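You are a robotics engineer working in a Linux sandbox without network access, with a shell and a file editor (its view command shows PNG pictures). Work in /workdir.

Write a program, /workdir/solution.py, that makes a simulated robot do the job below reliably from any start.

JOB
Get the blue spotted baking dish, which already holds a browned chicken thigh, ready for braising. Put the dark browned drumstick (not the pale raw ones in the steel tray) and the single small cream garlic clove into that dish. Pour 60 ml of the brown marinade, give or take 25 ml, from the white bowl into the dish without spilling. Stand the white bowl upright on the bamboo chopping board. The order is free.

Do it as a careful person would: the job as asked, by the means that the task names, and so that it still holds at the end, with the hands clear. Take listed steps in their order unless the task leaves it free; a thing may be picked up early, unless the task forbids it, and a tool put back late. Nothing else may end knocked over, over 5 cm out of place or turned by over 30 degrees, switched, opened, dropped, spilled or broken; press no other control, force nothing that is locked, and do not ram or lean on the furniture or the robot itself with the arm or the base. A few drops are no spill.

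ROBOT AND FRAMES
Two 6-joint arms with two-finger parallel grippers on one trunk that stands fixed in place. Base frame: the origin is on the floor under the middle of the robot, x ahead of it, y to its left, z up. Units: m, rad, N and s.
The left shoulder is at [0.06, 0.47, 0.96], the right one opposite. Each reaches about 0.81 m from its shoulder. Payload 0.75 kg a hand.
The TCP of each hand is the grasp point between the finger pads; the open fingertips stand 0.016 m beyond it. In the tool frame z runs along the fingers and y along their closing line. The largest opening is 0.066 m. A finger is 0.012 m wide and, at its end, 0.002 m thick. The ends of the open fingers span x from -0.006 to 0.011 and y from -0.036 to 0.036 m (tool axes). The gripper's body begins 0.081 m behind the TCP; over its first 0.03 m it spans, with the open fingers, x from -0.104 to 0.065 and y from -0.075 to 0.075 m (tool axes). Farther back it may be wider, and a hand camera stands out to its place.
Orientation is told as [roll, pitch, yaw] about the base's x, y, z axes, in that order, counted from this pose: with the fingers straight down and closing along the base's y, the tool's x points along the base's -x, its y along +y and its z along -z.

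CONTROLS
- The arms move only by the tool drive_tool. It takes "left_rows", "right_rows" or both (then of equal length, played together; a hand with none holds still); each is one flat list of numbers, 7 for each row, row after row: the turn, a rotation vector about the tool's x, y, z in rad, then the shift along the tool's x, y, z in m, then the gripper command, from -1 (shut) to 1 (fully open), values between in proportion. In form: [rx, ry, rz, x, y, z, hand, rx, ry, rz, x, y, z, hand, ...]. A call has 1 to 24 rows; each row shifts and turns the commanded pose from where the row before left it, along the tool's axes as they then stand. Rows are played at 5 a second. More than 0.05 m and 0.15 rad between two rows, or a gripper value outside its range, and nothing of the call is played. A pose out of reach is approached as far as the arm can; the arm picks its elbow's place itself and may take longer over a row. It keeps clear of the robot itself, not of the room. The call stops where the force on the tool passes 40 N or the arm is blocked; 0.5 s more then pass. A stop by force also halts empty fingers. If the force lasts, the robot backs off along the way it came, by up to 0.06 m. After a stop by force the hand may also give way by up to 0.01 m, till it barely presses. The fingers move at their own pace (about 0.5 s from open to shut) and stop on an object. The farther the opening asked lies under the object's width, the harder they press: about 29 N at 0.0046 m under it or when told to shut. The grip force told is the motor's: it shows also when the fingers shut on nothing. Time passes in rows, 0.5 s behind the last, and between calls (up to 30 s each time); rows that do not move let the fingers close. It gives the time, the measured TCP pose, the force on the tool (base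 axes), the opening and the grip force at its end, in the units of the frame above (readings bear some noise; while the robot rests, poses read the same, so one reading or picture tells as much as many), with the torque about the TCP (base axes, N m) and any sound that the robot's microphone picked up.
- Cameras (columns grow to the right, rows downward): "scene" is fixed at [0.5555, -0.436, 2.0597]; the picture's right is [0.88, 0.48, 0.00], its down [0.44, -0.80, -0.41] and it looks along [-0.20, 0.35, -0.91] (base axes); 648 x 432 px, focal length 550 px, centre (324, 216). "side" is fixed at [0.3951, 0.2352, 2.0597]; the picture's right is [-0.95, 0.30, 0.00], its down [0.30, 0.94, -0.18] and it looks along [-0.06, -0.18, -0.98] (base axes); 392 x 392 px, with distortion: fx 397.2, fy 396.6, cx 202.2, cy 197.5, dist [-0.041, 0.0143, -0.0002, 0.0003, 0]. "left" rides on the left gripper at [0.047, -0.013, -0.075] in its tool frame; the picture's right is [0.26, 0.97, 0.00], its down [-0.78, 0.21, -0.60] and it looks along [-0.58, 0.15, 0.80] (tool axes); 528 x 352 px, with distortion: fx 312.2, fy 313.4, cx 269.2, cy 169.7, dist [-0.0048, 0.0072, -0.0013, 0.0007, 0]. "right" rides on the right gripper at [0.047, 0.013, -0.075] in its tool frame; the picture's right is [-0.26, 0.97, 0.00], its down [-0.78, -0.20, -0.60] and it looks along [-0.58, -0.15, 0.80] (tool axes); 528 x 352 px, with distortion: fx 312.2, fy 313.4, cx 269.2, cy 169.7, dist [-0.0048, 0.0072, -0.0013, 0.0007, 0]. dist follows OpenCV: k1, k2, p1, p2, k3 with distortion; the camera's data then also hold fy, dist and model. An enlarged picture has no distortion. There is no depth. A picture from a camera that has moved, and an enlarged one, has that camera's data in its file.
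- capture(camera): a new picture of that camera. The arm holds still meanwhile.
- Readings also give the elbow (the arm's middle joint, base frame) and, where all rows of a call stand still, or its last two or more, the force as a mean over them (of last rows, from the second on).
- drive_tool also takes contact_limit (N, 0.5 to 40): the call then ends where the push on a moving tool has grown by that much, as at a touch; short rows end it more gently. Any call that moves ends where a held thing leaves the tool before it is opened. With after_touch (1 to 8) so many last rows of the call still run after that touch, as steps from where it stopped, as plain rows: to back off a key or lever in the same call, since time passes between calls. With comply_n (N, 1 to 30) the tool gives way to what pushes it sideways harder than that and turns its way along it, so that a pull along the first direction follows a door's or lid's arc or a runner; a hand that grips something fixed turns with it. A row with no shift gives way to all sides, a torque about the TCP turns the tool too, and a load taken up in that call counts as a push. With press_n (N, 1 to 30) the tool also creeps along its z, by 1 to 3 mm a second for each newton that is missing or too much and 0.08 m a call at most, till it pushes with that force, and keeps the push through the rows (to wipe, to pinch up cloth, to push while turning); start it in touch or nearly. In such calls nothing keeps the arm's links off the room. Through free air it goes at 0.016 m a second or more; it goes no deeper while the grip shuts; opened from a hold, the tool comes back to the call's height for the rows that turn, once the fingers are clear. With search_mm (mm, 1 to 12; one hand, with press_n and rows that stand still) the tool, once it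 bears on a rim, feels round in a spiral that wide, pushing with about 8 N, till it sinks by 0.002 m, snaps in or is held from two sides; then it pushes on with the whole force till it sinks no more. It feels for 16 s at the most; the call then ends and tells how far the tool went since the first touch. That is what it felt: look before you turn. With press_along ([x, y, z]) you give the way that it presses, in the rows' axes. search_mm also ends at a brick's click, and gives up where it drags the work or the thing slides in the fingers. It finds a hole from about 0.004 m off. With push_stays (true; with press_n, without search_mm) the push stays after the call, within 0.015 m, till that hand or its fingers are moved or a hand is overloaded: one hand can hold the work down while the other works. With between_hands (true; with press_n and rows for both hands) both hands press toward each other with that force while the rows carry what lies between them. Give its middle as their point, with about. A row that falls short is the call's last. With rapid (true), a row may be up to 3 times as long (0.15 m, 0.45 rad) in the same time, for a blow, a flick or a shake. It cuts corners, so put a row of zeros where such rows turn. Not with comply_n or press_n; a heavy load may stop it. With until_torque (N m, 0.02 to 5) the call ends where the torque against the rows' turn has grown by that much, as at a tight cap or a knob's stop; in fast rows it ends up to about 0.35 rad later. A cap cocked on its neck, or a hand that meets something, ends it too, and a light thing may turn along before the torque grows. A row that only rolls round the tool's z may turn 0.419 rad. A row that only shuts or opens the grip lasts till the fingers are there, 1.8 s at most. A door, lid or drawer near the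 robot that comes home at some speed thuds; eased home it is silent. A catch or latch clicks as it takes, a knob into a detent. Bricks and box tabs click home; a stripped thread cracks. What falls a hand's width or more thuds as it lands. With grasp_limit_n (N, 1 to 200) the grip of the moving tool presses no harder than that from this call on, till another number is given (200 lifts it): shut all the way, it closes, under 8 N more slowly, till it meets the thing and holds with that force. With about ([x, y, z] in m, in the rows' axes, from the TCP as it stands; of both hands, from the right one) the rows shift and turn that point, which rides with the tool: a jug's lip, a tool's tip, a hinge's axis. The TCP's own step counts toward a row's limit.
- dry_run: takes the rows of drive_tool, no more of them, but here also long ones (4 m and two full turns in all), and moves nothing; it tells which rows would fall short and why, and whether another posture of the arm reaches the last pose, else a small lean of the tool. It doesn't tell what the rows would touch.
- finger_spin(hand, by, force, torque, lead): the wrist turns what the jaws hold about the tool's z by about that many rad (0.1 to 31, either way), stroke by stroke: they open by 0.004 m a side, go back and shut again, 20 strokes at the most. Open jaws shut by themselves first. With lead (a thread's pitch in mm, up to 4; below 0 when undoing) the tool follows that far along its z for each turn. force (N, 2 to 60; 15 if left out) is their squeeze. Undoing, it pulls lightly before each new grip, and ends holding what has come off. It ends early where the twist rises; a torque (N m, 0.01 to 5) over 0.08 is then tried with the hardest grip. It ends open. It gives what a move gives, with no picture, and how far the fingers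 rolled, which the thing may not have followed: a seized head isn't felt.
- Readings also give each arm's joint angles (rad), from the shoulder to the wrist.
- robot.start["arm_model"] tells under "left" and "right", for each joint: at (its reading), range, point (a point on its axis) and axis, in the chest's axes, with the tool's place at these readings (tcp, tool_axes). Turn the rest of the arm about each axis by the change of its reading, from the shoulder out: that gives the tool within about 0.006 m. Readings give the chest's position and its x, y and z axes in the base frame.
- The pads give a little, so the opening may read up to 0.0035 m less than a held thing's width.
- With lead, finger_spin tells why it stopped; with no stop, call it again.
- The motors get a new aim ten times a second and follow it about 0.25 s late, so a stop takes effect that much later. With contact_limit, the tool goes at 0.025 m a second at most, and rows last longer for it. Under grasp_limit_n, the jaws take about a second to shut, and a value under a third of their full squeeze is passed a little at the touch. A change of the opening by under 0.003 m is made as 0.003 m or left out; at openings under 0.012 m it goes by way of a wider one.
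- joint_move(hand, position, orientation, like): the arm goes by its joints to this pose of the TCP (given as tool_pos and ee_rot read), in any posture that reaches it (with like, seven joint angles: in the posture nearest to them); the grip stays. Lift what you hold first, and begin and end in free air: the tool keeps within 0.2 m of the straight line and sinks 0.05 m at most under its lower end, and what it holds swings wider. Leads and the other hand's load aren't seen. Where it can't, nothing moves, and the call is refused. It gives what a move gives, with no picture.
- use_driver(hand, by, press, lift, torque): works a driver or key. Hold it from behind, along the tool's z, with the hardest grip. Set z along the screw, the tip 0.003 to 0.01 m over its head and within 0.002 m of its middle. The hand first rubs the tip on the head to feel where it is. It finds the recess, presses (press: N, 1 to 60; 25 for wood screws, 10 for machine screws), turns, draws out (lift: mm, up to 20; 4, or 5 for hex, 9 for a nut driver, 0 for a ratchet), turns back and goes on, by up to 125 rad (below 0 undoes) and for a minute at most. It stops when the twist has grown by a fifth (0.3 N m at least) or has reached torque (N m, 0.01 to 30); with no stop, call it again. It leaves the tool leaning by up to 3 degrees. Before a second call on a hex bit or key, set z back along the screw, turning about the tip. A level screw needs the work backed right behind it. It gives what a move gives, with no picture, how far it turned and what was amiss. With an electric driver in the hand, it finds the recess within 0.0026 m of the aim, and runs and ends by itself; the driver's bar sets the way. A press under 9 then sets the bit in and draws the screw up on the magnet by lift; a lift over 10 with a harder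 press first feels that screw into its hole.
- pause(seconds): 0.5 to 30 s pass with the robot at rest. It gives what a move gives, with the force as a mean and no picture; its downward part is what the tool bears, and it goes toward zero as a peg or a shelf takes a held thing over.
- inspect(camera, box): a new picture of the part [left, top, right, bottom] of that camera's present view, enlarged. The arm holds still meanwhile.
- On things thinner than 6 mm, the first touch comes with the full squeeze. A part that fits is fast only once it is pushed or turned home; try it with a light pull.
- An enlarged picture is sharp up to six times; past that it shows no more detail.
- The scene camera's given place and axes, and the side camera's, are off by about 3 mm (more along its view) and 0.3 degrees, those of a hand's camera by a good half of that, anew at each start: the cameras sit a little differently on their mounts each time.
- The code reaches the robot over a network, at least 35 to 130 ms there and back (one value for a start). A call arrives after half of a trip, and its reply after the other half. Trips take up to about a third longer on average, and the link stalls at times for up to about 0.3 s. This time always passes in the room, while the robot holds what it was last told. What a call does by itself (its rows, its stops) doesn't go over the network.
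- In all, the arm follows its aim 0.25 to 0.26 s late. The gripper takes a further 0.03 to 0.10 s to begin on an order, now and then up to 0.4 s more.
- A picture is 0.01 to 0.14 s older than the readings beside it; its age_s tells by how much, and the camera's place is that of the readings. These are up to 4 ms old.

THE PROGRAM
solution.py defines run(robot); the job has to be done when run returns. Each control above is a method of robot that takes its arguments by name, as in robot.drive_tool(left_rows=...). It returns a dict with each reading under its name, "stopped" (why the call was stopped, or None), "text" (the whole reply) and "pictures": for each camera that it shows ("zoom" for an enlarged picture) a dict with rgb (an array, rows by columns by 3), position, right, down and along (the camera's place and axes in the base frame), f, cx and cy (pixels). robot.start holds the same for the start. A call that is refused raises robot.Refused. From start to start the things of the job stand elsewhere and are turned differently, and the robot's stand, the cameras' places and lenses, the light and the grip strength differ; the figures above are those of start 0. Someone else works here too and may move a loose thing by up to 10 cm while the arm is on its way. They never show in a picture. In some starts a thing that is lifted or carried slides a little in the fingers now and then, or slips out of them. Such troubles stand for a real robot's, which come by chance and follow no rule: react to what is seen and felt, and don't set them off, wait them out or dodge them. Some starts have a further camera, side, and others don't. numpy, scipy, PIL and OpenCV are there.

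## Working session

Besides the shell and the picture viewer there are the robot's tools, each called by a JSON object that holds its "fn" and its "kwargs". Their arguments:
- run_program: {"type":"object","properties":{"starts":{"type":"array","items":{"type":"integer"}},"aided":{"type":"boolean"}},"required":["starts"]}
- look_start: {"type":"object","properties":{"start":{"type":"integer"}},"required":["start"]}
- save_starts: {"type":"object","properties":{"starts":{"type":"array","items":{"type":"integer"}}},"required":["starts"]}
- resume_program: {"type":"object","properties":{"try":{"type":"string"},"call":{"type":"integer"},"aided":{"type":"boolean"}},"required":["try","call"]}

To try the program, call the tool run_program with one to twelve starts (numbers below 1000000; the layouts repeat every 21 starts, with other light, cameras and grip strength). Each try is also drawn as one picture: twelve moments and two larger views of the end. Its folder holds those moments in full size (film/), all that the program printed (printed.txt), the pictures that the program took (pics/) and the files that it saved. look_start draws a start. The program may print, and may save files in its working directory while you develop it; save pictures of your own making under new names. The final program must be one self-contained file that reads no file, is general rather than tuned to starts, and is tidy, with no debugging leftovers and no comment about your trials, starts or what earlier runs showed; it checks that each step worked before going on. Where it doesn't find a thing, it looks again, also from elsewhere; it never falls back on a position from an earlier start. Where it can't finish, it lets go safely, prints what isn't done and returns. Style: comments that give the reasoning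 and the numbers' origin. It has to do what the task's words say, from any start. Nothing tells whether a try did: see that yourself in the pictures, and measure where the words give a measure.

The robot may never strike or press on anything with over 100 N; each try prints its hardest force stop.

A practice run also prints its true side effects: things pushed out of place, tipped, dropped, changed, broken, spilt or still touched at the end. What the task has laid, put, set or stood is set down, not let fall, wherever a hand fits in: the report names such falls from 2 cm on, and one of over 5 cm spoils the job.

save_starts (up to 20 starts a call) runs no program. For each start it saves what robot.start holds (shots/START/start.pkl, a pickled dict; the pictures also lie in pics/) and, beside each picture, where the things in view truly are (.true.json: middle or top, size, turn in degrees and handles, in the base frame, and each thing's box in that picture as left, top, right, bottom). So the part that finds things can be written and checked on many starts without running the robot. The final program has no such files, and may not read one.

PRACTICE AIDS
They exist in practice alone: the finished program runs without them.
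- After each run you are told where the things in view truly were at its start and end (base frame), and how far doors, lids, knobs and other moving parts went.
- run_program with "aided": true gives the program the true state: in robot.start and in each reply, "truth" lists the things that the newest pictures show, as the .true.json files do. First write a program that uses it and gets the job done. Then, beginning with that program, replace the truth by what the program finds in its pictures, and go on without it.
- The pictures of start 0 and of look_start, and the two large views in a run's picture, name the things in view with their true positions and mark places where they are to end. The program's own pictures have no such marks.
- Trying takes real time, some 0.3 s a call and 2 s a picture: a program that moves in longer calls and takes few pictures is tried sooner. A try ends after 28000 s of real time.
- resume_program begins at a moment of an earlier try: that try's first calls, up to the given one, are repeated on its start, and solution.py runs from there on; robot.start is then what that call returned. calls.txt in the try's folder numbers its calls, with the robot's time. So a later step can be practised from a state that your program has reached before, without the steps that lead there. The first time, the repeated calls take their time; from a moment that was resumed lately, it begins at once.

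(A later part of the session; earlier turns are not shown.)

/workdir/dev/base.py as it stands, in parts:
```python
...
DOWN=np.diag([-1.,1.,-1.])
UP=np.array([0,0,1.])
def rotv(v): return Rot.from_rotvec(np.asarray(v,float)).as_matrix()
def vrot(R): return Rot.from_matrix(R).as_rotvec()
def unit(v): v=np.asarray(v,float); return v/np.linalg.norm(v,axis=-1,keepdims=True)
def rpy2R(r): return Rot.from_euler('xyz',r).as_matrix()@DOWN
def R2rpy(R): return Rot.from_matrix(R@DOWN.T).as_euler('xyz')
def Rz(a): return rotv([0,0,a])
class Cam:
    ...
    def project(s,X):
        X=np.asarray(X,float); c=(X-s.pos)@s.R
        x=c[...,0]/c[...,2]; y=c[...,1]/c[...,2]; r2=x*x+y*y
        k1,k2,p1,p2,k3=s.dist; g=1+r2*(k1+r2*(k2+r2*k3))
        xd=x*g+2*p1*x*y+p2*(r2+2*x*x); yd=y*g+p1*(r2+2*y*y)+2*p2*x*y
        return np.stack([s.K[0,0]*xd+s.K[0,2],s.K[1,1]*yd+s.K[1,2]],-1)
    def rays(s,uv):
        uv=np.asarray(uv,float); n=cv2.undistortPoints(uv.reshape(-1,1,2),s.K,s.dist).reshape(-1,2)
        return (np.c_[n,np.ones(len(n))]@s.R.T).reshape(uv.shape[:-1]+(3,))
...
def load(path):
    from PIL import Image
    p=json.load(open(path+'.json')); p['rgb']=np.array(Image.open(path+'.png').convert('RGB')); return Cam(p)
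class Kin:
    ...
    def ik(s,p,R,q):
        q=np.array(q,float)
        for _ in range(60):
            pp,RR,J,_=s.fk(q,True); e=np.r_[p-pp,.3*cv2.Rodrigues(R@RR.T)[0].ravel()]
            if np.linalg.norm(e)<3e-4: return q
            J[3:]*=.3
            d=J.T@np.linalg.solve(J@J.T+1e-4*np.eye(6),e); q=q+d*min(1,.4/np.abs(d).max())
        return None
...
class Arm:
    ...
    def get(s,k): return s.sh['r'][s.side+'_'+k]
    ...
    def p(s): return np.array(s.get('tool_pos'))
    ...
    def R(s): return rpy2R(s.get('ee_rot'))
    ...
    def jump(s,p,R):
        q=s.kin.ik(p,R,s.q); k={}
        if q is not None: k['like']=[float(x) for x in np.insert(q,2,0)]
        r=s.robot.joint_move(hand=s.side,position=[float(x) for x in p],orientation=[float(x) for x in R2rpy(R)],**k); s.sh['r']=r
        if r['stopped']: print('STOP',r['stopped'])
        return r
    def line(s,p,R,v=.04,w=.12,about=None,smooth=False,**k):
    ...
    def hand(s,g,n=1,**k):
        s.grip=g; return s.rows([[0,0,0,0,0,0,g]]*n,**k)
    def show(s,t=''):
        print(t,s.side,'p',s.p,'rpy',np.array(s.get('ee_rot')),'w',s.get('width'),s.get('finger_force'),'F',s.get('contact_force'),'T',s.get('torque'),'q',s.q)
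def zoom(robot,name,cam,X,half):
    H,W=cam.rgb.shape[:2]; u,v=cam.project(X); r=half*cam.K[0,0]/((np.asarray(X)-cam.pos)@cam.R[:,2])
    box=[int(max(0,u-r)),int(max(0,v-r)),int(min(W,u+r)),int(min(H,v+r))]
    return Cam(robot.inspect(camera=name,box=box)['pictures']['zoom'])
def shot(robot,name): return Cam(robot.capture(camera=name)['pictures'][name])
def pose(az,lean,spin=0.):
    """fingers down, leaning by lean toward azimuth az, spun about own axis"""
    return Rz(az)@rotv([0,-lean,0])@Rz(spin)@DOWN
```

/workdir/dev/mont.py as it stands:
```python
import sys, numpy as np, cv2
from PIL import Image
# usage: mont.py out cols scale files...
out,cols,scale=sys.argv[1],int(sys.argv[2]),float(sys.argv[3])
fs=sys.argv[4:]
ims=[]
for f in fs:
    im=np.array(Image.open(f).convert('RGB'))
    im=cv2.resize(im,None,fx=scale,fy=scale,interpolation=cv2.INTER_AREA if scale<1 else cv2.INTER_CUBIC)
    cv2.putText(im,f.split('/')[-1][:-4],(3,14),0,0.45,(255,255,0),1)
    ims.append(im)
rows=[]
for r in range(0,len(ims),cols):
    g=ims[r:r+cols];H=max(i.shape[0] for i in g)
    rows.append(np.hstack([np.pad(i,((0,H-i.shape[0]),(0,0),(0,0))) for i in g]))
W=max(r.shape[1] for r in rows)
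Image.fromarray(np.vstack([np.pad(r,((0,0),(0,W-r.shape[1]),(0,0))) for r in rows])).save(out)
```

```bash
cd /workdir; cat >> dev/base.py <<'E'
def grip_in_bowl(alpha,phi,depth,sgn=1):
    """tool pose in the bowl frame (origin rim centre, x = tool's forward tangent, grip at sgn*y)"""
    er=np.array([0,sgn,0.]); w=-np.cos(alpha)*UP-np.sin(alpha)*er; n=np.cos(alpha)*er-np.sin(alpha)*UP
    z=np.cos(phi)*w+np.sin(phi)*np.array([1.,0,0]); y=sgn*n
    return er*.0725+w*depth, np.c_[np.cross(y,z),y,z]
E
cat > dev/feas.py <<'E'
import sys; sys.path.insert(0,'dev')
from base import *
s=pickle.load(open('shots/0/start.pkl','rb')); K=Kin(s['arm_model']['left'],np.array(s['chest position']))
print(K.rng.T)
def sol(p,R):
    az=np.arctan2(p[1]-.47,p[0]-.06); w=p-R[:,2]*.2; d=np.linalg.norm(w-[.06,.47,.96])
    if d>.603: return d,None
    return d,K.ik(p,R,[-az,.3,1.2,0,1.,0])
for sgn in(1,-1):
  for phi in (20,35,50):
    g,G=grip_in_bowl(.35,np.radians(phi),.012,sgn)
    for psi in (180,135,225):
      lipb=Rz(np.radians(90*sgn-sgn*psi))@[.075,0,0]
      for dish in ([.45,-.1],):
        best=None
        for dyaw in range(-60,61,15):
            lip=np.array([dish[0]+.03,dish[1]+.01,1.02]); az=np.arctan2(lip[1]-.47,lip[0]-.06)+np.radians(dyaw)
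            ds=[];qs=[]
            for th in (0,25,50):
                B=Rz(az)@rotv(np.cross(UP,unit(lipb))*np.radians(th)); c=lip+UP*(.04 if th==0 else 0)-B@lipb
                d,q=sol(c+B@g,B@G); ds.append(d); qs.append(q)
            if best is None or max(ds)<best[0]: best=(max(ds),dyaw,ds,qs)
        print(sgn,phi,psi,'dyaw',best[1],np.round(best[2],3),[None if q is None else q[3:].round(1).tolist() for q in best[3]])
    for spot in ([.61,.02],[.61,.125]):
        o=[]
        for dyaw in range(-90,91,30):
            az=np.arctan2(spot[1]-.47,spot[0]-.06)+np.radians(dyaw); B=Rz(az); c=np.r_[spot,1.03]
            o.append(round(float(sol(c+B@g,B@G)[0]),3))
        print('   place',spot,o)
E
python3 dev/feas.py
```

```text
[[-3.0543 -1.8151  0.0349 -3.0543 -1.8326 -3.0543]
 [ 3.0543  1.2217  3.1067  3.0543  2.1991  3.0543]]
1 20 180 dyaw 15 [0.664 0.68  0.711] [None, None, None]
1 20 135 dyaw 60 [0.547 0.641 0.754] [[-0.2, 1.2, 1.2], None, None]
1 20 225 dyaw 45 [0.629 0.617 0.617] [None, None, None]
   place [0.61, 0.02] [0.878, 0.835, 0.77, 0.697, 0.636, 0.609, 0.628]
   place [0.61, 0.125] [0.82, 0.777, 0.713, 0.641, 0.58, 0.553, 0.572]
1 35 180 dyaw 15 [0.612 0.627 0.659] [None, None, None]
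1 35 135 dyaw 60 [0.525 0.617 0.735] [[-0.5, 1.0, 1.4], None, None]
1 35 225 dyaw 45 [0.589 0.576 0.575] [[-0.1, 1.1, 0.8], [-0.6, 1.0, 0.9], [-1.1, 1.0, 1.0]]
   place [0.61, 0.02] [0.869, 0.807, 0.725, 0.645, 0.591, 0.587, 0.634]
   place [0.61, 0.125] [0.811, 0.749, 0.669, 0.589, 0.534, 0.53, 0.578]
1 50 180 dyaw 15 [0.563 0.578 0.608] [[0.4, 0.7, -0.0], [-0.2, 0.8, 0.1], None]
1 50 135 dyaw 30 [0.488 0.575 0.695] [[-0.3, 0.5, 0.8], [-0.3, 1.2, 0.6], None]
1 50 225 dyaw 45 [0.555 0.542 0.541] [[-0.5, 0.7, 1.1], [-1.1, 0.7, 1.4], [-1.6, 0.9, 1.4]]
   place [0.61, 0.02] [0.856, 0.776, 0.682, 0.596, 0.552, 0.571, 0.643]
   place [0.61, 0.125] [0.797, 0.719, 0.625, 0.539, 0.495, 0.514, 0.586]
-1 20 180 dyaw -15 [0.664 0.68  0.711] [None, None, None]
-1 20 135 dyaw -60 [0.547 0.641 0.754] [[0.2, 1.2, -1.2], None, None]
-1 20 225 dyaw -45 [0.629 0.617 0.617] [None, None, None]
   place [0.61, 0.02] [0.628, 0.609, 0.636, 0.697, 0.77, 0.835, 0.878]
   place [0.61, 0.125] [0.572, 0.553, 0.58, 0.641, 0.713, 0.777, 0.82]
-1 35 180 dyaw -15 [0.612 0.627 0.659] [None, None, None]
-1 35 135 dyaw -60 [0.525 0.617 0.735] [[0.5, 1.0, -1.4], None, None]
-1 35 225 dyaw -45 [0.589 0.576 0.575] [[0.1, 1.1, -0.8], [0.6, 1.0, -0.9], [1.1, 1.0, -1.0]]
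   place [0.61, 0.02] [0.634, 0.587, 0.591, 0.645, 0.725, 0.807, 0.869]
   place [0.61, 0.125] [0.578, 0.53, 0.534, 0.589, 0.669, 0.749, 0.811]
-1 50 180 dyaw -15 [0.563 0.578 0.608] [[-0.4, 0.7, 0.0], [0.2, 0.8, -0.1], None]
-1 50 135 dyaw -30 [0.488 0.575 0.695] [[0.3, 0.5, -0.8], [0.3, 1.2, -0.6], None]
-1 50 225 dyaw -45 [0.555 0.542 0.541] [[0.5, 0.7, -1.1], [1.1, 0.7, -1.4], [1.6, 0.9, -1.4]]
   place [0.61, 0.02] [0.643, 0.571, 0.552, 0.596, 0.682, 0.776, 0.856]
   place [0.61, 0.125] [0.586, 0.514, 0.495, 0.539, 0.625, 0.719, 0.797]
```

```bash
cd /workdir; cat >> dev/base.py <<'E'
def settle(A,p,R,n=3,tol=.002,**k):
    for _ in range(n):
        if np.linalg.norm(p-A.p)<tol and np.linalg.norm(vrot(R@A.R.T))<tol*6: break
        A.line(p,R,**k)
def quiet():
    import sys; sys.stdout=open('log.txt','w',buffering=1)
E
cat > solution.py <<'E'
import sys; sys.path.insert(0,'/workdir/dev')
from base import *
def run(robot):
    quiet()
    sh={'r':robot.start}; L=Arm(robot,'left',sh); R=Arm(robot,'right',sh)
    T={t['name']:t for t in robot.start['truth']}
    dish=np.array(T['spotted baking dish']['centre']); bowl=np.array(T['marinade bowl']['centre']); bowl[2]=.968
    cams={c:Cam(robot.start['pictures'][c]) for c in('scene','side')}
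    def look(X,h=.1):
        for c in cams: zoom(robot,c,cams[c],X,h)
    look(bowl-[0,0,.03],.09)
    R.jump([0.25,-0.45,1.2],pose(0,0))
    g,G=grip_in_bowl(.35,np.radians(45),.012,1)
    az=np.arctan2(bowl[1]-.47,bowl[0]-.06)+.2; B=Rz(az)
    P,Q=bowl+B@g,B@G
    up=B@np.array([-.5,np.sin(.35),np.cos(.35)])
    L.jump(P+up*.08,Q); settle(L,P+up*.08,Q); L.show('pre'); shot(robot,'left')
    L.hand(.3)
    L.line(P+up*.035,Q); settle(L,P+up*.035,Q); shot(robot,'left')
    L.line(P,Q,v=.01); settle(L,P,Q); L.show('at'); shot(robot,'left'); look(bowl,.12)
    L.hand(-1,4); L.show('shut'); shot(robot,'left'); look(bowl,.12)
    L.line(P+UP*.12,Q,v=.012,smooth=True); L.show('lift'); settle(L,P+UP*.12,Q); L.show('lift'); shot(robot,'left'); look(bowl+UP*.1,.12)
    lipb=Rz(np.radians(90-210))@[.075,0,0]
    lip=np.array([dish[0]+.02,dish[1]-.01,1.03]); az=np.arctan2(lip[1]-.47,lip[0]-.06)+np.radians(25)
    def at(th,dz):
        B=Rz(az)@rotv(np.cross(UP,unit(lipb))*np.radians(th)); c=lip+UP*dz-B@lipb
        return c+B@g,B@G,c
    p,Q,c=at(0,.05); L.line(p,Q,v=.025,w=.06,smooth=True); L.show('over'); settle(L,p,Q); L.show('over'); look(c-UP*.03,.13)
    for th in (15,25,30,35,40):
        p,Q,c=at(th,.05*max(0,1-th/35)); L.line(p,Q,v=.01,w=.03,smooth=True); L.show(f'tilt {th} {p-L.p} {vrot(Q@L.R.T)}'); look(c-UP*.03,.15)
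    p,Q,c=at(0,.05); L.line(p,Q,v=.02,w=.1,smooth=True); L.show('back'); look(c-UP*.03,.15)
E
```

```text
(no output)
```

{"fn": "run_program", "kwargs": {"starts": [10], "aided": true}}

```text
start 10: the program ran to its end; ended at 38 s after 47 calls; force stops 2, the hardest at 40 N; side effects: marinade bowl is still touched; picture: runs/006_start10/film.png
truly, at the start (base frame, m): browned chicken drumstick middle [0.53, -0.291, 0.94], turned -90.0 degrees; spotted baking dish middle [0.4, -0.1, 0.939], turned -105.0 degrees; garlic clove middle [0.37, -0.3, 0.924], turned -90.0 degrees; marinade bowl middle [0.419, 0.292, 0.934], turned 41.0 degrees; chopping board top [0.46, -0.13, 0.918], turned -90.0 degrees; browned chicken thigh middle [0.384, -0.06, 0.946], turned -90.0 degrees; bamboo chopping board middle [0.465, -0.131, 0.914], turned -92.0 degrees; hob four zone key middle [0.579, 0.49, 0.906], slid to -0.0 (shut 0.0, open 0.002); hob three zone key middle [0.579, 0.53, 0.906], slid to -0.0 (shut 0.0, open 0.002); hob two zone key middle [0.579, 0.57, 0.906], slid to -0.0 (shut 0.0, open 0.002); rice cup middle [0.35, -0.56, 0.926], turned -90.0 degrees; hob one zone key middle [0.579, 0.61, 0.906], slid to -0.0 (shut 0.0, open 0.002); hob plus key middle [0.579, 0.67, 0.906], slid to -0.0 (shut 0.0, open 0.002); hob minus key middle [0.579, 0.71, 0.906], slid to -0.0 (shut 0.0, open 0.002)
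truly, at the end (base frame, m): browned chicken drumstick middle [0.53, -0.291, 0.94], turned -90.0 degrees; spotted baking dish middle [0.4, -0.1, 0.939], turned -105.0 degrees; garlic clove middle [0.37, -0.3, 0.924], turned -90.0 degrees; marinade bowl middle [0.479, -0.078, 1.085], turned 23.0 degrees; chopping board top [0.46, -0.13, 0.918], turned -90.0 degrees; browned chicken thigh middle [0.384, -0.06, 0.946], turned -90.0 degrees; bamboo chopping board middle [0.465, -0.131, 0.914], turned -92.0 degrees; tin lid middle [0.712, -0.002, 0.966], turned -90.0 degrees; hibiscus tea box middle [0.705, -0.067, 0.942], turned -92.0 degrees; peppermint tea box middle [0.701, -0.124, 0.964], turned -92.0 degrees; black tea tin middle [0.712, -0.002, 0.937], turned -90.0 degrees; herb jar middle [0.772, -0.046, 0.957], turned -90.0 degrees; rice cup middle [0.35, -0.56, 0.926], turned -90.0 degrees; bamboo tea caddy middle [0.762, -0.037, 0.938], turned -92.0 degrees; ginger tea box middle [0.765, -0.125, 0.964], turned -92.0 degrees; marinated chicken thigh middle [0.609, 0.219, 0.919]
truly, parts that move: hob four zone key slides from 0 (shut) to 2 (open) mm: -0 at the start, -0 to -0 on the way, -0 at the end; hob three zone key slides from 0 (shut) to 2 (open) mm: -0 at the start, -0 to -0 on the way, -0 at the end; hob two zone key slides from 0 (shut) to 2 (open) mm: -0 at the start, -0 to -0 on the way, -0 at the end; hob one zone key slides from 0 (shut) to 2 (open) mm: -0 at the start, -0 to -0 on the way, -0 at the end; hob plus key slides from 0 (shut) to 2 (open) mm: -0 at the start, -0 to -0 on the way, -0 at the end; hob minus key slides from 0 (shut) to 2 (open) mm: -0 at the start, -0 to -0 on the way, -0 at the end; oven temperature dial turns from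 0 (shut) to 260 (open) degrees: 0 at the start, 0 to 0 on the way, 0 at the end
```

```bash
cd /workdir/runs/006_start10; cat log.txt; ls pics | grep png | tr '\n' ' '; cd pics; python3 ../../../dev/mont.py /workdir/dev/v.png 4 0.62 $(ls *_left.png | tail -n +2 | head -4) $(ls *zoom.png | sed -n '1p;3p;5p;7p;9p;11p;13p;15p;17p;19p;21p') 
```

```text
pre left p [0.4045 0.3943 1.0318] rpy [-0.483 -0.731  0.075] w 0.0659 0.0 F [13.1, -0.8, 3.1] T [0.04, 0.23, -0.23] q [-0.037 -0.407  2.302  0.796  0.667 -0.648]
at left p [0.4382 0.3585 0.9558] rpy [-0.476 -0.723  0.07 ] w 0.0428 0.1 F [3.1, 1.3, 4.3] T [-0.13, 0.14, -0.2] q [ 0.112 -0.15   2.351  1.161  0.386 -0.988]
shut left p [0.4382 0.3584 0.9551] rpy [-0.471 -0.724  0.064] w 0.0112 23.1 F [0.7, 1.3, 3.8] T [0.0, 0.01, -0.15] q [ 0.113 -0.15   2.351  1.159  0.382 -0.99 ]
lift left p [0.4374 0.3588 1.0527] rpy [-0.447 -0.681  0.04 ] w 0.0104 22.8 F [1.8, -0.5, -14.2] T [0.23, -0.37, 0.14] q [ 0.112 -0.291  2.103  0.569  0.684 -0.335]
lift left p [0.436  0.3593 1.0755] rpy [-0.473 -0.723  0.066] w 0.0104 22.6 F [0.5, -2.0, -15.4] T [0.42, -0.27, 0.1] q [ 0.11  -0.33   2.084  0.571  0.693 -0.319]
STOP stopped in row 24 (left hand): the force on the tool passed its limit at 40 N (the readings are from after the stop); the commanded pose is now the measured one
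over left p [ 0.5327 -0.0166  1.0856] rpy [-0.435 -0.754 -0.272] w 0.0104 23.1 F [1.2, -2.2, -0.3] T [-0.06, -0.34, 0.03] q [0.78  0.682 0.679 0.082 0.935 0.314]
STOP stopped in row 1 (left hand): the force on the tool passed its limit at 40 N (the readings are from after the stop); the commanded pose is now the measured one
over left p [ 0.5272 -0.02    1.0564] rpy [-0.452 -0.721 -0.274] w 0.0104 23.1 F [2.8, -2.9, 0.2] T [-0.07, -0.29, 0.06] q [0.782 0.668 0.792 0.122 0.86  0.295]
tilt 15 [-0.0041  0.0014  0.0322] [-0.0419 -0.0322  0.0014] left p [ 0.527  -0.0211  1.0502] rpy [-0.161 -0.859 -0.483] w 0.0104 23.2 F [26.1, -28.3, 3.7] T [0.55, 0.13, 0.08] q [ 0.845  0.641  0.885 -0.168  0.761  0.356]
tilt 25 [ 0.0012 -0.0004 -0.0004] [-0.0058 -0.0012 -0.0055] left p [ 0.5162 -0.022   1.0912] rpy [ 0.068 -0.993 -0.665] w 0.0104 22.8 F [21.6, -27.6, 3.5] T [0.51, 0.15, 0.09] q [ 0.901  0.562  0.948 -0.415  0.703  0.457]
tilt 30 [ 0.0001  0.0005 -0.0007] [0.0024 0.0012 0.0003] left p [ 0.5132 -0.025   1.0952] rpy [ 0.213 -1.032 -0.794] w 0.0104 22.9 F [21.4, -27.3, 1.8] T [0.47, 0.13, 0.16] q [ 0.925  0.552  0.983 -0.539  0.67   0.51 ]
tilt 35 [ 0.0003  0.0009 -0.0006] [ 0.006  -0.0045 -0.0003] left p [ 0.5082 -0.0278  1.0984] rpy [ 0.368 -1.052 -0.927] w 0.0104 22.6 F [12.1, -17.1, -4.3] T [0.02, -0.12, -0.13] q [ 0.951  0.541  1.018 -0.675  0.651  0.579]
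tilt 40 [-0.0002 -0.0002 -0.0007] [-0.0045  0.0102 -0.0026] left p [ 0.503  -0.0296  1.1083] rpy [ 0.581 -1.058 -1.11 ] w 0.0104 23.1 F [18.0, -27.4, 1.1] T [0.39, 0.11, 0.23] q [ 0.981  0.531  1.035 -0.826  0.658  0.635]
back left p [ 0.5187 -0.0159  1.0956] rpy [-0.508 -0.763 -0.236] w 0.0104 23.2 F [-4.9, 4.3, -3.5] T [0.66, -0.01, -0.02] q [0.784 0.599 0.813 0.134 0.852 0.298]
000_left.png 000_right.png 000_scene.png 000_side.png 001_zoom.png 002_zoom.png 006_left.png 011_left.png 013_left.png 014_zoom.png 015_zoom.png 018_left.png 019_zoom.png 020_zoom.png 023_left.png 024_zoom.png 025_zoom.png 031_zoom.png 032_zoom.png 035_zoom.png 036_zoom.png 038_zoom.png 039_zoom.png 041_zoom.png 042_zoom.png 045_zoom.png 046_zoom.png 048_zoom.png 049_zoom.png 051_zoom.png 052_zoom.png 
```

View /workdir/dev/v.png

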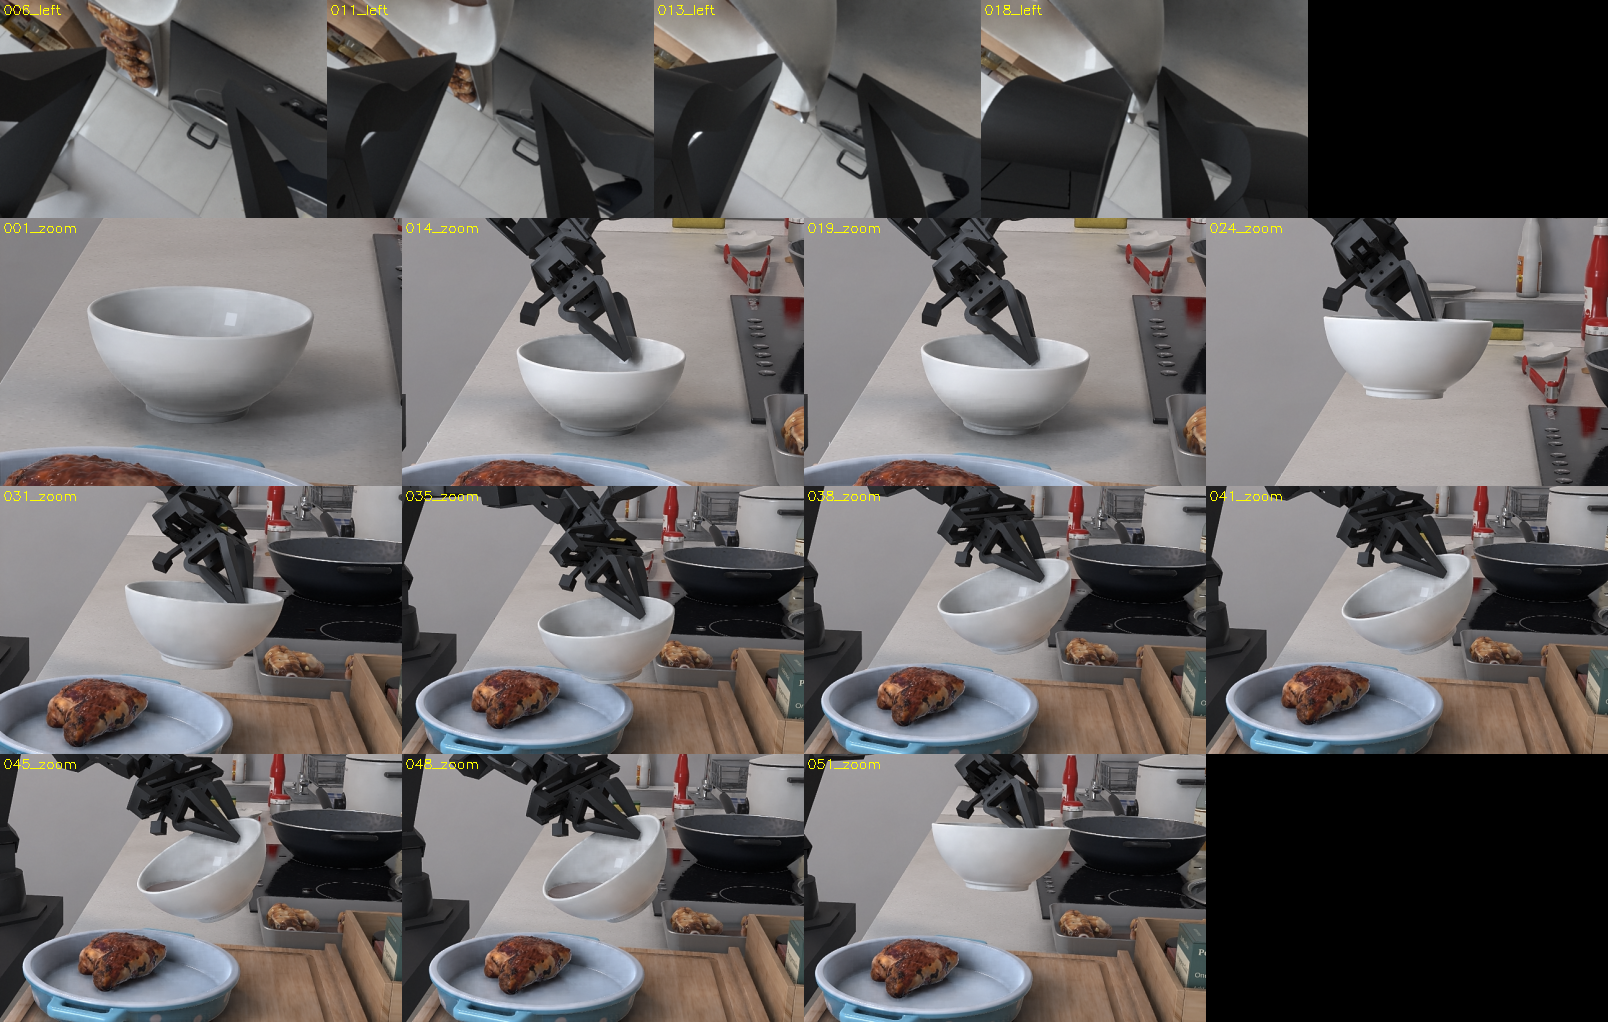

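```bash
cd /workdir/runs/006_start10/pics; python3 ../../../dev/mont.py /workdir/dev/v.png 4 0.9 002_zoom.png 020_zoom.png 025_zoom.png 032_zoom.png 039_zoom.png 046_zoom.png 049_zoom.png 052_zoom.png; python3 ../../../dev/mont.py /workdir/dev/v2.png 2 1.2 024_zoom.png 048_zoom.png
```

```text
(no output)
```

View /workdir/dev/v.png

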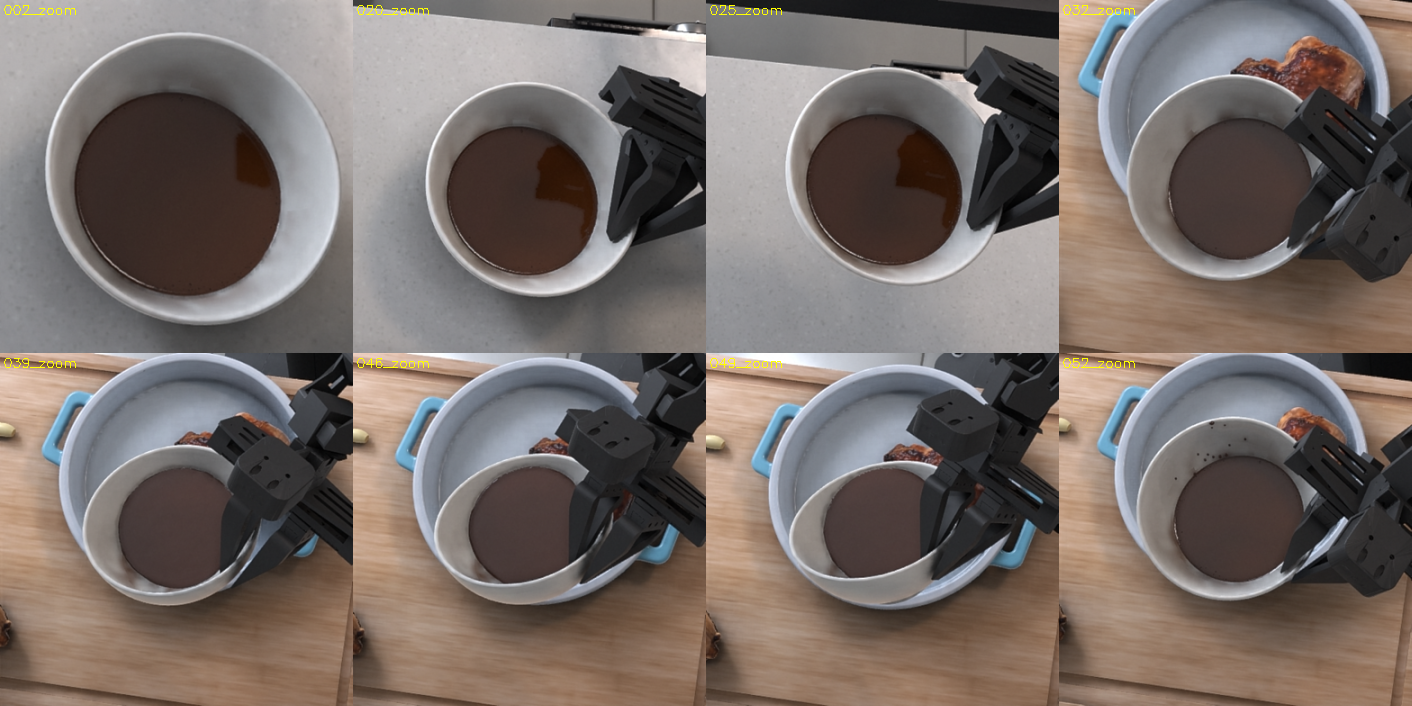

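View /workdir/dev/v2.png

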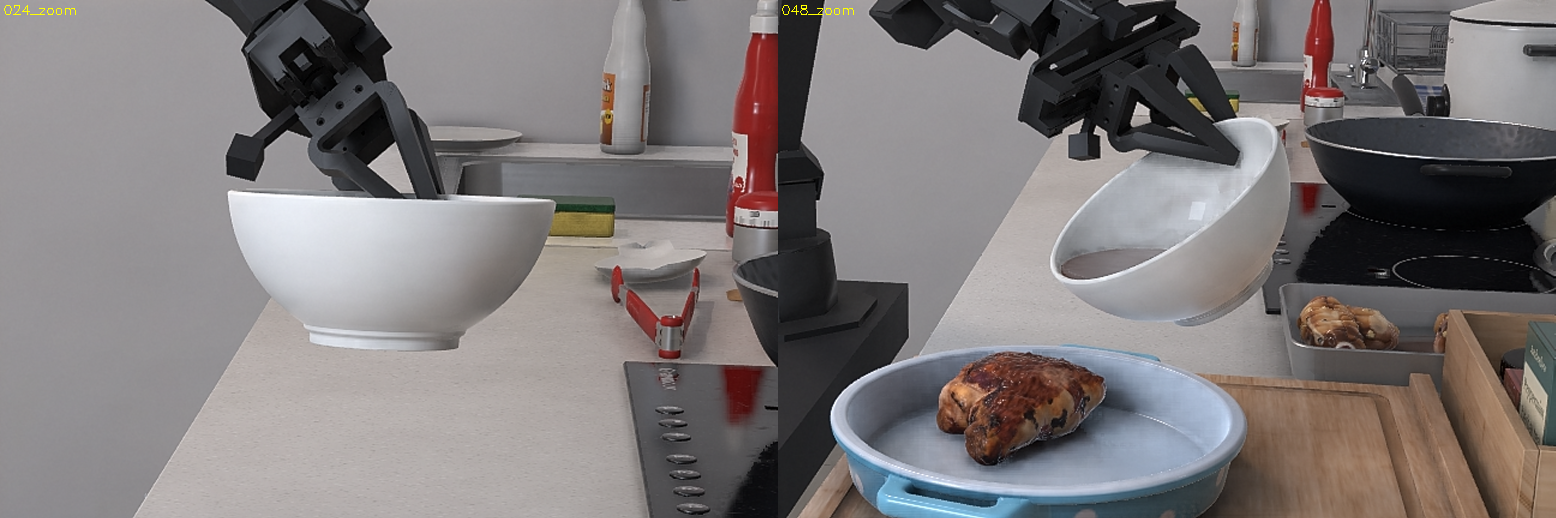

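```bash
cd /workdir; cat > dev/mask.py <<'E'
import sys; sys.path.insert(0,'dev')
from base import *
from PIL import Image
o=[]
for h in('left','right'):
    ims=np.array([pickle.load(open(f'shots/{i}/start.pkl','rb'))['pictures'][h]['rgb'] for i in range(40)])
    m=np.percentile(ims,85,axis=0).astype(np.uint8).copy()
    for x in range(0,528,50): cv2.line(m,(x,0),(x,351),(255,255,0),1) if x%100==0 else None
    for y in range(0,352,100): cv2.line(m,(0,y),(527,y),(255,255,0),1)
    o.append(m)
    for i in range(0,40,8):
        s=pickle.load(open(f'shots/{i}/start.pkl','rb')); c=Cam(s['pictures'][h]); R=rpy2R(s[h+'_ee_rot']); p=np.array(s[h+'_tool_pos'])
        print(h,R.T@(c.pos-p),(R.T@c.R).T.ravel().round(3),c.project([p+R@[0,.033,.016],p+R@[0,-.033,.016]]).round().ravel())
Image.fromarray(np.hstack(o)).save('dev/v.png')
E
python3 dev/mask.py
```

```text
left [ 0.047  -0.0129 -0.0746] [ 0.256  0.967  0.    -0.776  0.205 -0.597 -0.577  0.153  0.802] [364. 145. 168.  99.]
left [ 0.0469 -0.0124 -0.0747] [ 0.256  0.967  0.    -0.775  0.205 -0.598 -0.579  0.153  0.801] [363. 144. 166.  98.]
left [ 0.0474 -0.0126 -0.0749] [ 0.257  0.966 -0.001 -0.776  0.206 -0.597 -0.576  0.154  0.803] [362. 146. 166. 100.]
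left [ 0.0469 -0.0127 -0.0749] [ 0.257  0.966  0.    -0.777  0.207 -0.594 -0.575  0.153  0.804] [363. 146. 167.  99.]
left [ 0.047  -0.0125 -0.0749] [ 0.257  0.966  0.    -0.775  0.206 -0.597 -0.577  0.153  0.802] [362. 145. 167.  99.]
right [ 0.0461  0.0128 -0.0763] [-0.257  0.966  0.    -0.776 -0.206 -0.596 -0.576 -0.153  0.803] [370.  94. 175. 141.]
right [ 0.0466  0.0127 -0.0763] [-0.256  0.967 -0.002 -0.774 -0.206 -0.599 -0.579 -0.151  0.801] [369.  95. 175. 141.]
right [ 0.0481  0.0126 -0.0763] [-0.257  0.966 -0.002 -0.776 -0.207 -0.596 -0.577 -0.152  0.803] [370. 100. 178. 146.]
right [ 0.0472  0.0131 -0.0759] [-0.257  0.966  0.001 -0.777 -0.206 -0.595 -0.575 -0.153  0.804] [369.  99. 176. 145.]
right [ 0.0465  0.012  -0.0763] [-0.256  0.967 -0.001 -0.775 -0.205 -0.597 -0.577 -0.152  0.802] [372.  95. 177. 141.]
```

View /workdir/dev/v.png

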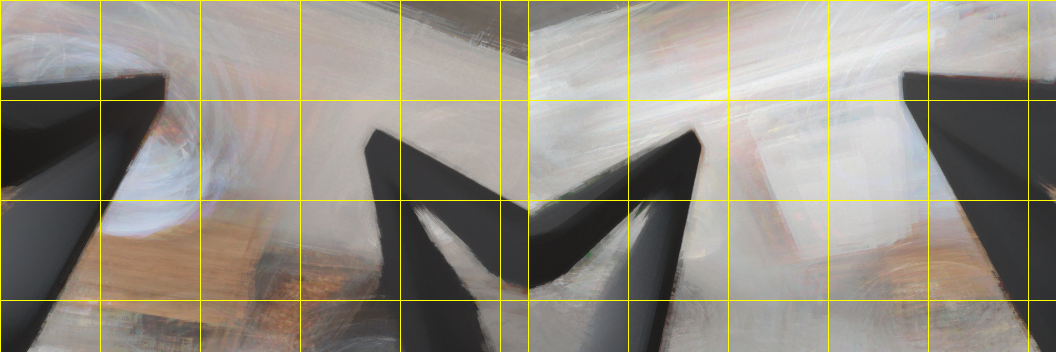

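```bash
cd /workdir; cat >> dev/base.py <<'E'
def Ry(a): return rotv([0,a,0])
class Chain:
    def __init__(s,m,chest):
        pt=np.array(m['point'])+chest; s.S=pt[1]; s.L1=np.linalg.norm(pt[3]-pt[1]); s.L2=np.linalg.norm(pt[5]-pt[3])
        tcp=np.array(m['tcp'])+chest; s.L3=np.linalg.norm(tcp-pt[5]); R=np.array(m['tool_axes']).T
        s.idx=[0,1,3,4,5,6]; c=s.ik(tcp,R); az=Rz(c[0]); F=az@Ry(c[1]+c[2])
        ax=np.array([UP,az[:,1],az[:,1],F[:,2],(F@Rz(c[3]))[:,1],R[:,2]])
        s.sign=np.sign((ax*np.array(m['axis'])[s.idx]).sum(1)); s.zero=np.array(m['at'])[s.idx]-s.sign*c
        s.lim=np.sort((np.array(m['range'])[s.idx]-s.zero[:,None])*s.sign[:,None],1)
    def ik(s,p,R):
        w=p-R[:,2]*s.L3-s.S; d2=w@w; cb=(d2-s.L1**2-s.L2**2)/(2*s.L1*s.L2)
        if abs(cb)>=1: return None
        b=np.arccos(cb); az=np.arctan2(w[1],w[0]); t=np.arctan2(np.hypot(w[0],w[1]),w[2])-np.arctan2(s.L2*np.sin(b),s.L1+s.L2*cb)
        M=(Rz(az)@Ry(t+b)).T@R
        return np.array([az,t,b,np.arctan2(M[1,2],M[0,2]),np.arccos(np.clip(M[2,2],-1,1)),np.arctan2(M[2,1],-M[2,0])])
    def fk(s,c):
        A=Rz(c[0]); U=A@Ry(c[1]); F=U@Ry(c[2]); R=F@Rz(c[3])@Ry(c[4])@Rz(c[5])
        return s.S+U[:,2]*s.L1+F[:,2]*s.L2+R[:,2]*s.L3,R
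    def readings(s,c): return np.insert(s.sign*c+s.zero,2,0)
    def angles(s,q): return (np.array(q)[s.idx]-s.zero)*s.sign
    def margin(s,c):
        if c is None: return -1
        return min(np.minimum(c-s.lim[:,0],s.lim[:,1]-c).min()-.05,c[2]-.7,c[4]-.3)
def align(a,b):
    a,b=unit(a),unit(b); v=np.cross(a,b); n=np.linalg.norm(v)
    return np.eye(3) if n<1e-9 else rotv(v/n*np.arctan2(n,a@b))
def mount(robot,side):
    s=robot.start; c=Cam(s['pictures'][side]); R=rpy2R(s[side+'_ee_rot']); p=np.array(s[side+'_tool_pos'])
    c.pos=R.T@(c.pos-p); c.R=R.T@c.R; return c
def view_pose(m,C,X,roll,px):
    ray=m.rays(np.array(px,float)); d=unit(np.array(X)-C); R=rotv(d*roll)@align(DOWN@ray,d)@DOWN
    return C-R@m.pos,R
def jumpc(A,ch,p,R):
    c=ch.ik(p,R); r=A.robot.joint_move(hand=A.side,position=[float(x) for x in p],orientation=[float(x) for x in R2rpy(R)],like=[float(x) for x in ch.readings(c)]); A.sh['r']=r
    if r['stopped']: print('STOP',r['stopped'])
E
cat > solution.py <<'E'
import sys; sys.path.insert(0,'/workdir/dev')
from base import *
def run(robot):
    quiet()
    sh={'r':robot.start}; L=Arm(robot,'left',sh); R=Arm(robot,'right',sh)
    T={t['name']:t for t in robot.start['truth']}
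    b=np.array(T['bamboo chopping board']['centre']); dish=np.array(T['spotted baking dish']['centre'])
    L.jump([0.28,0.55,1.2],pose(0,0)); R.jump([0.28,-0.6,1.2],pose(0,0))
    side=shot(robot,'side'); zoom(robot,'side',side,b,0.27)
    for dx in(-.1,.1):
        for dy in (-.12,.12): zoom(robot,'side',side,b+[dx,dy,0],0.16)
    log=[]; rng=np.random.default_rng(1)
    for A,sg in((R,-1),(L,1)):
        ch=Chain(robot.start['arm_model'][A.side],np.array(robot.start['chest position'])); m=mount(robot,A.side)
        print(ch.sign,ch.zero,ch.lim.T,ch.L1,ch.L2,ch.L3)
        n=0
        while n<14:
            X=dish+[.05,0,0]; az=rng.uniform(0,6.28); el=np.radians(rng.uniform(42,85)); C=X+rng.uniform(.28,.36)*np.array([np.cos(az)*np.cos(el),np.sin(az)*np.cos(el),np.sin(el)])
            p,Q=view_pose(m,C,X,rng.uniform(0,6.28),(269.2-24*sg,200)); c=ch.ik(p,Q)
            if ch.margin(c)<0 or p[2]<1.1 or min((p+Q@[x,y,z])[2] for x in(-.104,.065) for y in(-.075,.075) for z in (-.08,-.15))<1.08 or abs(c[3])>1.9: continue
            try: jumpc(A,ch,p,Q)
            except robot.Refused as e: print('refused',e); continue
            n+=1; cc=ch.angles(A.get('joint angles')); print(c,cc-c,ch.fk(cc)[0]-A.p,vrot(ch.fk(cc)[1]@A.R.T),A.get('contact_force'),sh['r']['time']); shot(robot,A.side); log.append((A.side,A.p,A.R,cc))
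        jumpc(A,ch,np.array([0.28,0.58*sg,1.2]),pose(0,0))
    pickle.dump(log,open('log.pkl','wb'))
E
```

```text
(no output)
```

{"fn": "run_program", "kwargs": {"starts": [5,18], "aided": true}}

```text
start 5: the program ran to its end; ended at 84 s after 66 calls; force stops 0; side effects: none; picture: runs/007_start5/film.png
truly, at the start (base frame, m): browned chicken drumstick middle [0.53, -0.191, 0.94], turned -90.0 degrees; spotted baking dish middle [0.4, 0.0, 0.939], turned -105.0 degrees; garlic clove middle [0.37, -0.2, 0.924], turned -90.0 degrees; marinade bowl middle [0.366, 0.344, 0.934], turned -134.0 degrees; chopping board top [0.46, -0.03, 0.918], turned -90.0 degrees; browned chicken thigh middle [0.384, 0.039, 0.946], turned -90.0 degrees; bamboo chopping board middle [0.465, -0.032, 0.914], turned -92.0 degrees; rice cup middle [0.35, -0.46, 0.926], turned -90.0 degrees
truly, at the end (base frame, m): browned chicken drumstick middle [0.53, -0.191, 0.94], turned -90.0 degrees; spotted baking dish middle [0.4, 0.0, 0.939], turned -105.0 degrees; garlic clove middle [0.37, -0.2, 0.924], turned -90.0 degrees; marinade bowl middle [0.366, 0.344, 0.934], turned -134.0 degrees; chopping board top [0.46, -0.03, 0.918], turned -90.0 degrees; kitchen scale tare button middle [0.334, -0.695, 0.919], slid to -0.0 (shut 0.0, open 0.002); rice cup middle [0.35, -0.46, 0.926], turned -90.0 degrees; kitchen scale middle [0.42, -0.64, 0.909], turned -90.0 degrees; mug middle [0.37, -0.83, 0.947], turned -60.0 degrees; oven temperature dial middle [0.243, 0.552, 0.806], turned to 0.0 degrees (shut 0.0, open 260.0); hob four zone key middle [0.579, 0.59, 0.906], slid to -0.0 (shut 0.0, open 0.002); hob three zone key middle [0.579, 0.63, 0.906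], slid to -0.0 (shut 0.0, open 0.002); hob two zone key middle [0.579, 0.67, 0.906], slid to -0.0 (shut 0.0, open 0.002); hob one zone key middle [0.579, 0.71, 0.906], slid to -0.0 (shut 0.0, open 0.002); lime middle [0.637, -0.533, 0.93], turned -92.0 degrees
truly, parts that move: oven temperature dial turns from 0 (shut) to 260 (open) degrees: 0 at the start, 0 to 0 on the way, 0 at the end; hob four zone key slides from 0 (shut) to 2 (open) mm: -0 at the start, -0 to -0 on the way, -0 at the end; hob three zone key slides from 0 (shut) to 2 (open) mm: -0 at the start, -0 to -0 on the way, -0 at the end; hob two zone key slides from 0 (shut) to 2 (open) mm: -0 at the start, -0 to -0 on the way, -0 at the end; hob one zone key slides from 0 (shut) to 2 (open) mm: -0 at the start, -0 to -0 on the way, -0 at the end; kitchen scale tare button slides from 0 (shut) to 2 (open) mm: -0 at the start, -0 to -0 on the way, -0 at the end; kettle switch turns from 0 (shut) to 14 (open) degrees: 0 at the start, 0 to 0 on the way, 0 at the end; top drawer slides from 0 (shut) to 475 (open) mm: 0 at the start, 0 to 0 on the way, 0 at the end

start 18: the program ran to its end; ended at 86 s after 66 calls; force stops 0; side effects: none; picture: runs/007_start18/film.png
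truly, at the start (base frame, m): browned chicken drumstick middle [0.53, -0.241, 0.94], turned -90.0 degrees; spotted baking dish middle [0.4, -0.05, 0.939], turned -105.0 degrees; garlic clove middle [0.37, -0.25, 0.924], turned -90.0 degrees; marinade bowl middle [0.393, 0.362, 0.934], turned 66.0 degrees; chopping board top [0.46, -0.08, 0.918], turned -90.0 degrees; browned chicken thigh middle [0.384, -0.01, 0.946], turned -90.0 degrees; bamboo chopping board middle [0.465, -0.081, 0.914], turned -92.0 degrees; oven temperature dial middle [0.243, 0.502, 0.806], turned to 0.0 degrees (shut 0.0, open 260.0); hob four zone key middle [0.579, 0.54, 0.906], slid to -0.0 (shut 0.0, open 0.002); hob three zone key middle [0.579, 0.58, 0.906], slid to -0.0 (shut 0.0, open 0.002); hob two zone key middle [0.579, 0.62, 0.906], slid to -0.0 (shut 0.0, open 0.002); hob one zone key middle [0.579, 0.66, 0.906], slid to -0.0 (shut 0.0, open 0.002); rice cup middle [0.35, -0.51, 0.926], turned -90.0 degrees; marinated chicken thigh middle [0.609, 0.269, 0.919]
truly, at the end (base frame, m): browned chicken drumstick middle [0.53, -0.241, 0.94], turned -90.0 degrees; spotted baking dish middle [0.4, -0.05, 0.939], turned -105.0 degrees; garlic clove middle [0.37, -0.25, 0.924], turned -90.0 degrees; marinade bowl middle [0.393, 0.362, 0.934], turned 66.0 degrees; chopping board top [0.46, -0.08, 0.918], turned -90.0 degrees; rice cup middle [0.35, -0.51, 0.926], turned -90.0 degrees; kitchen scale tare button middle [0.334, -0.745, 0.919], slid to -0.0 (shut 0.0, open 0.002); kitchen scale middle [0.42, -0.69, 0.909], turned -90.0 degrees; mug middle [0.37, -0.88, 0.947], turned -60.0 degrees; oven temperature dial middle [0.243, 0.502, 0.806], turned to 0.0 degrees (shut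 0.0, open 260.0); lime middle [0.637, -0.583, 0.93], turned -92.0 degrees
truly, parts that move: oven temperature dial turns from 0 (shut) to 260 (open) degrees: 0 at the start, 0 to 0 on the way, 0 at the end; hob four zone key slides from 0 (shut) to 2 (open) mm: -0 at the start, -0 to -0 on the way, -0 at the end; hob three zone key slides from 0 (shut) to 2 (open) mm: -0 at the start, -0 to -0 on the way, -0 at the end; hob two zone key slides from 0 (shut) to 2 (open) mm: -0 at the start, -0 to -0 on the way, -0 at the end; hob one zone key slides from 0 (shut) to 2 (open) mm: -0 at the start, -0 to -0 on the way, -0 at the end; top drawer slides from 0 (shut) to 475 (open) mm: 0 at the start, 0 to 0 on the way, 0 at the end; kitchen scale tare button slides from 0 (shut) to 2 (open) mm: -0 at the start, -0 to -0 on the way, -0 at the end
```

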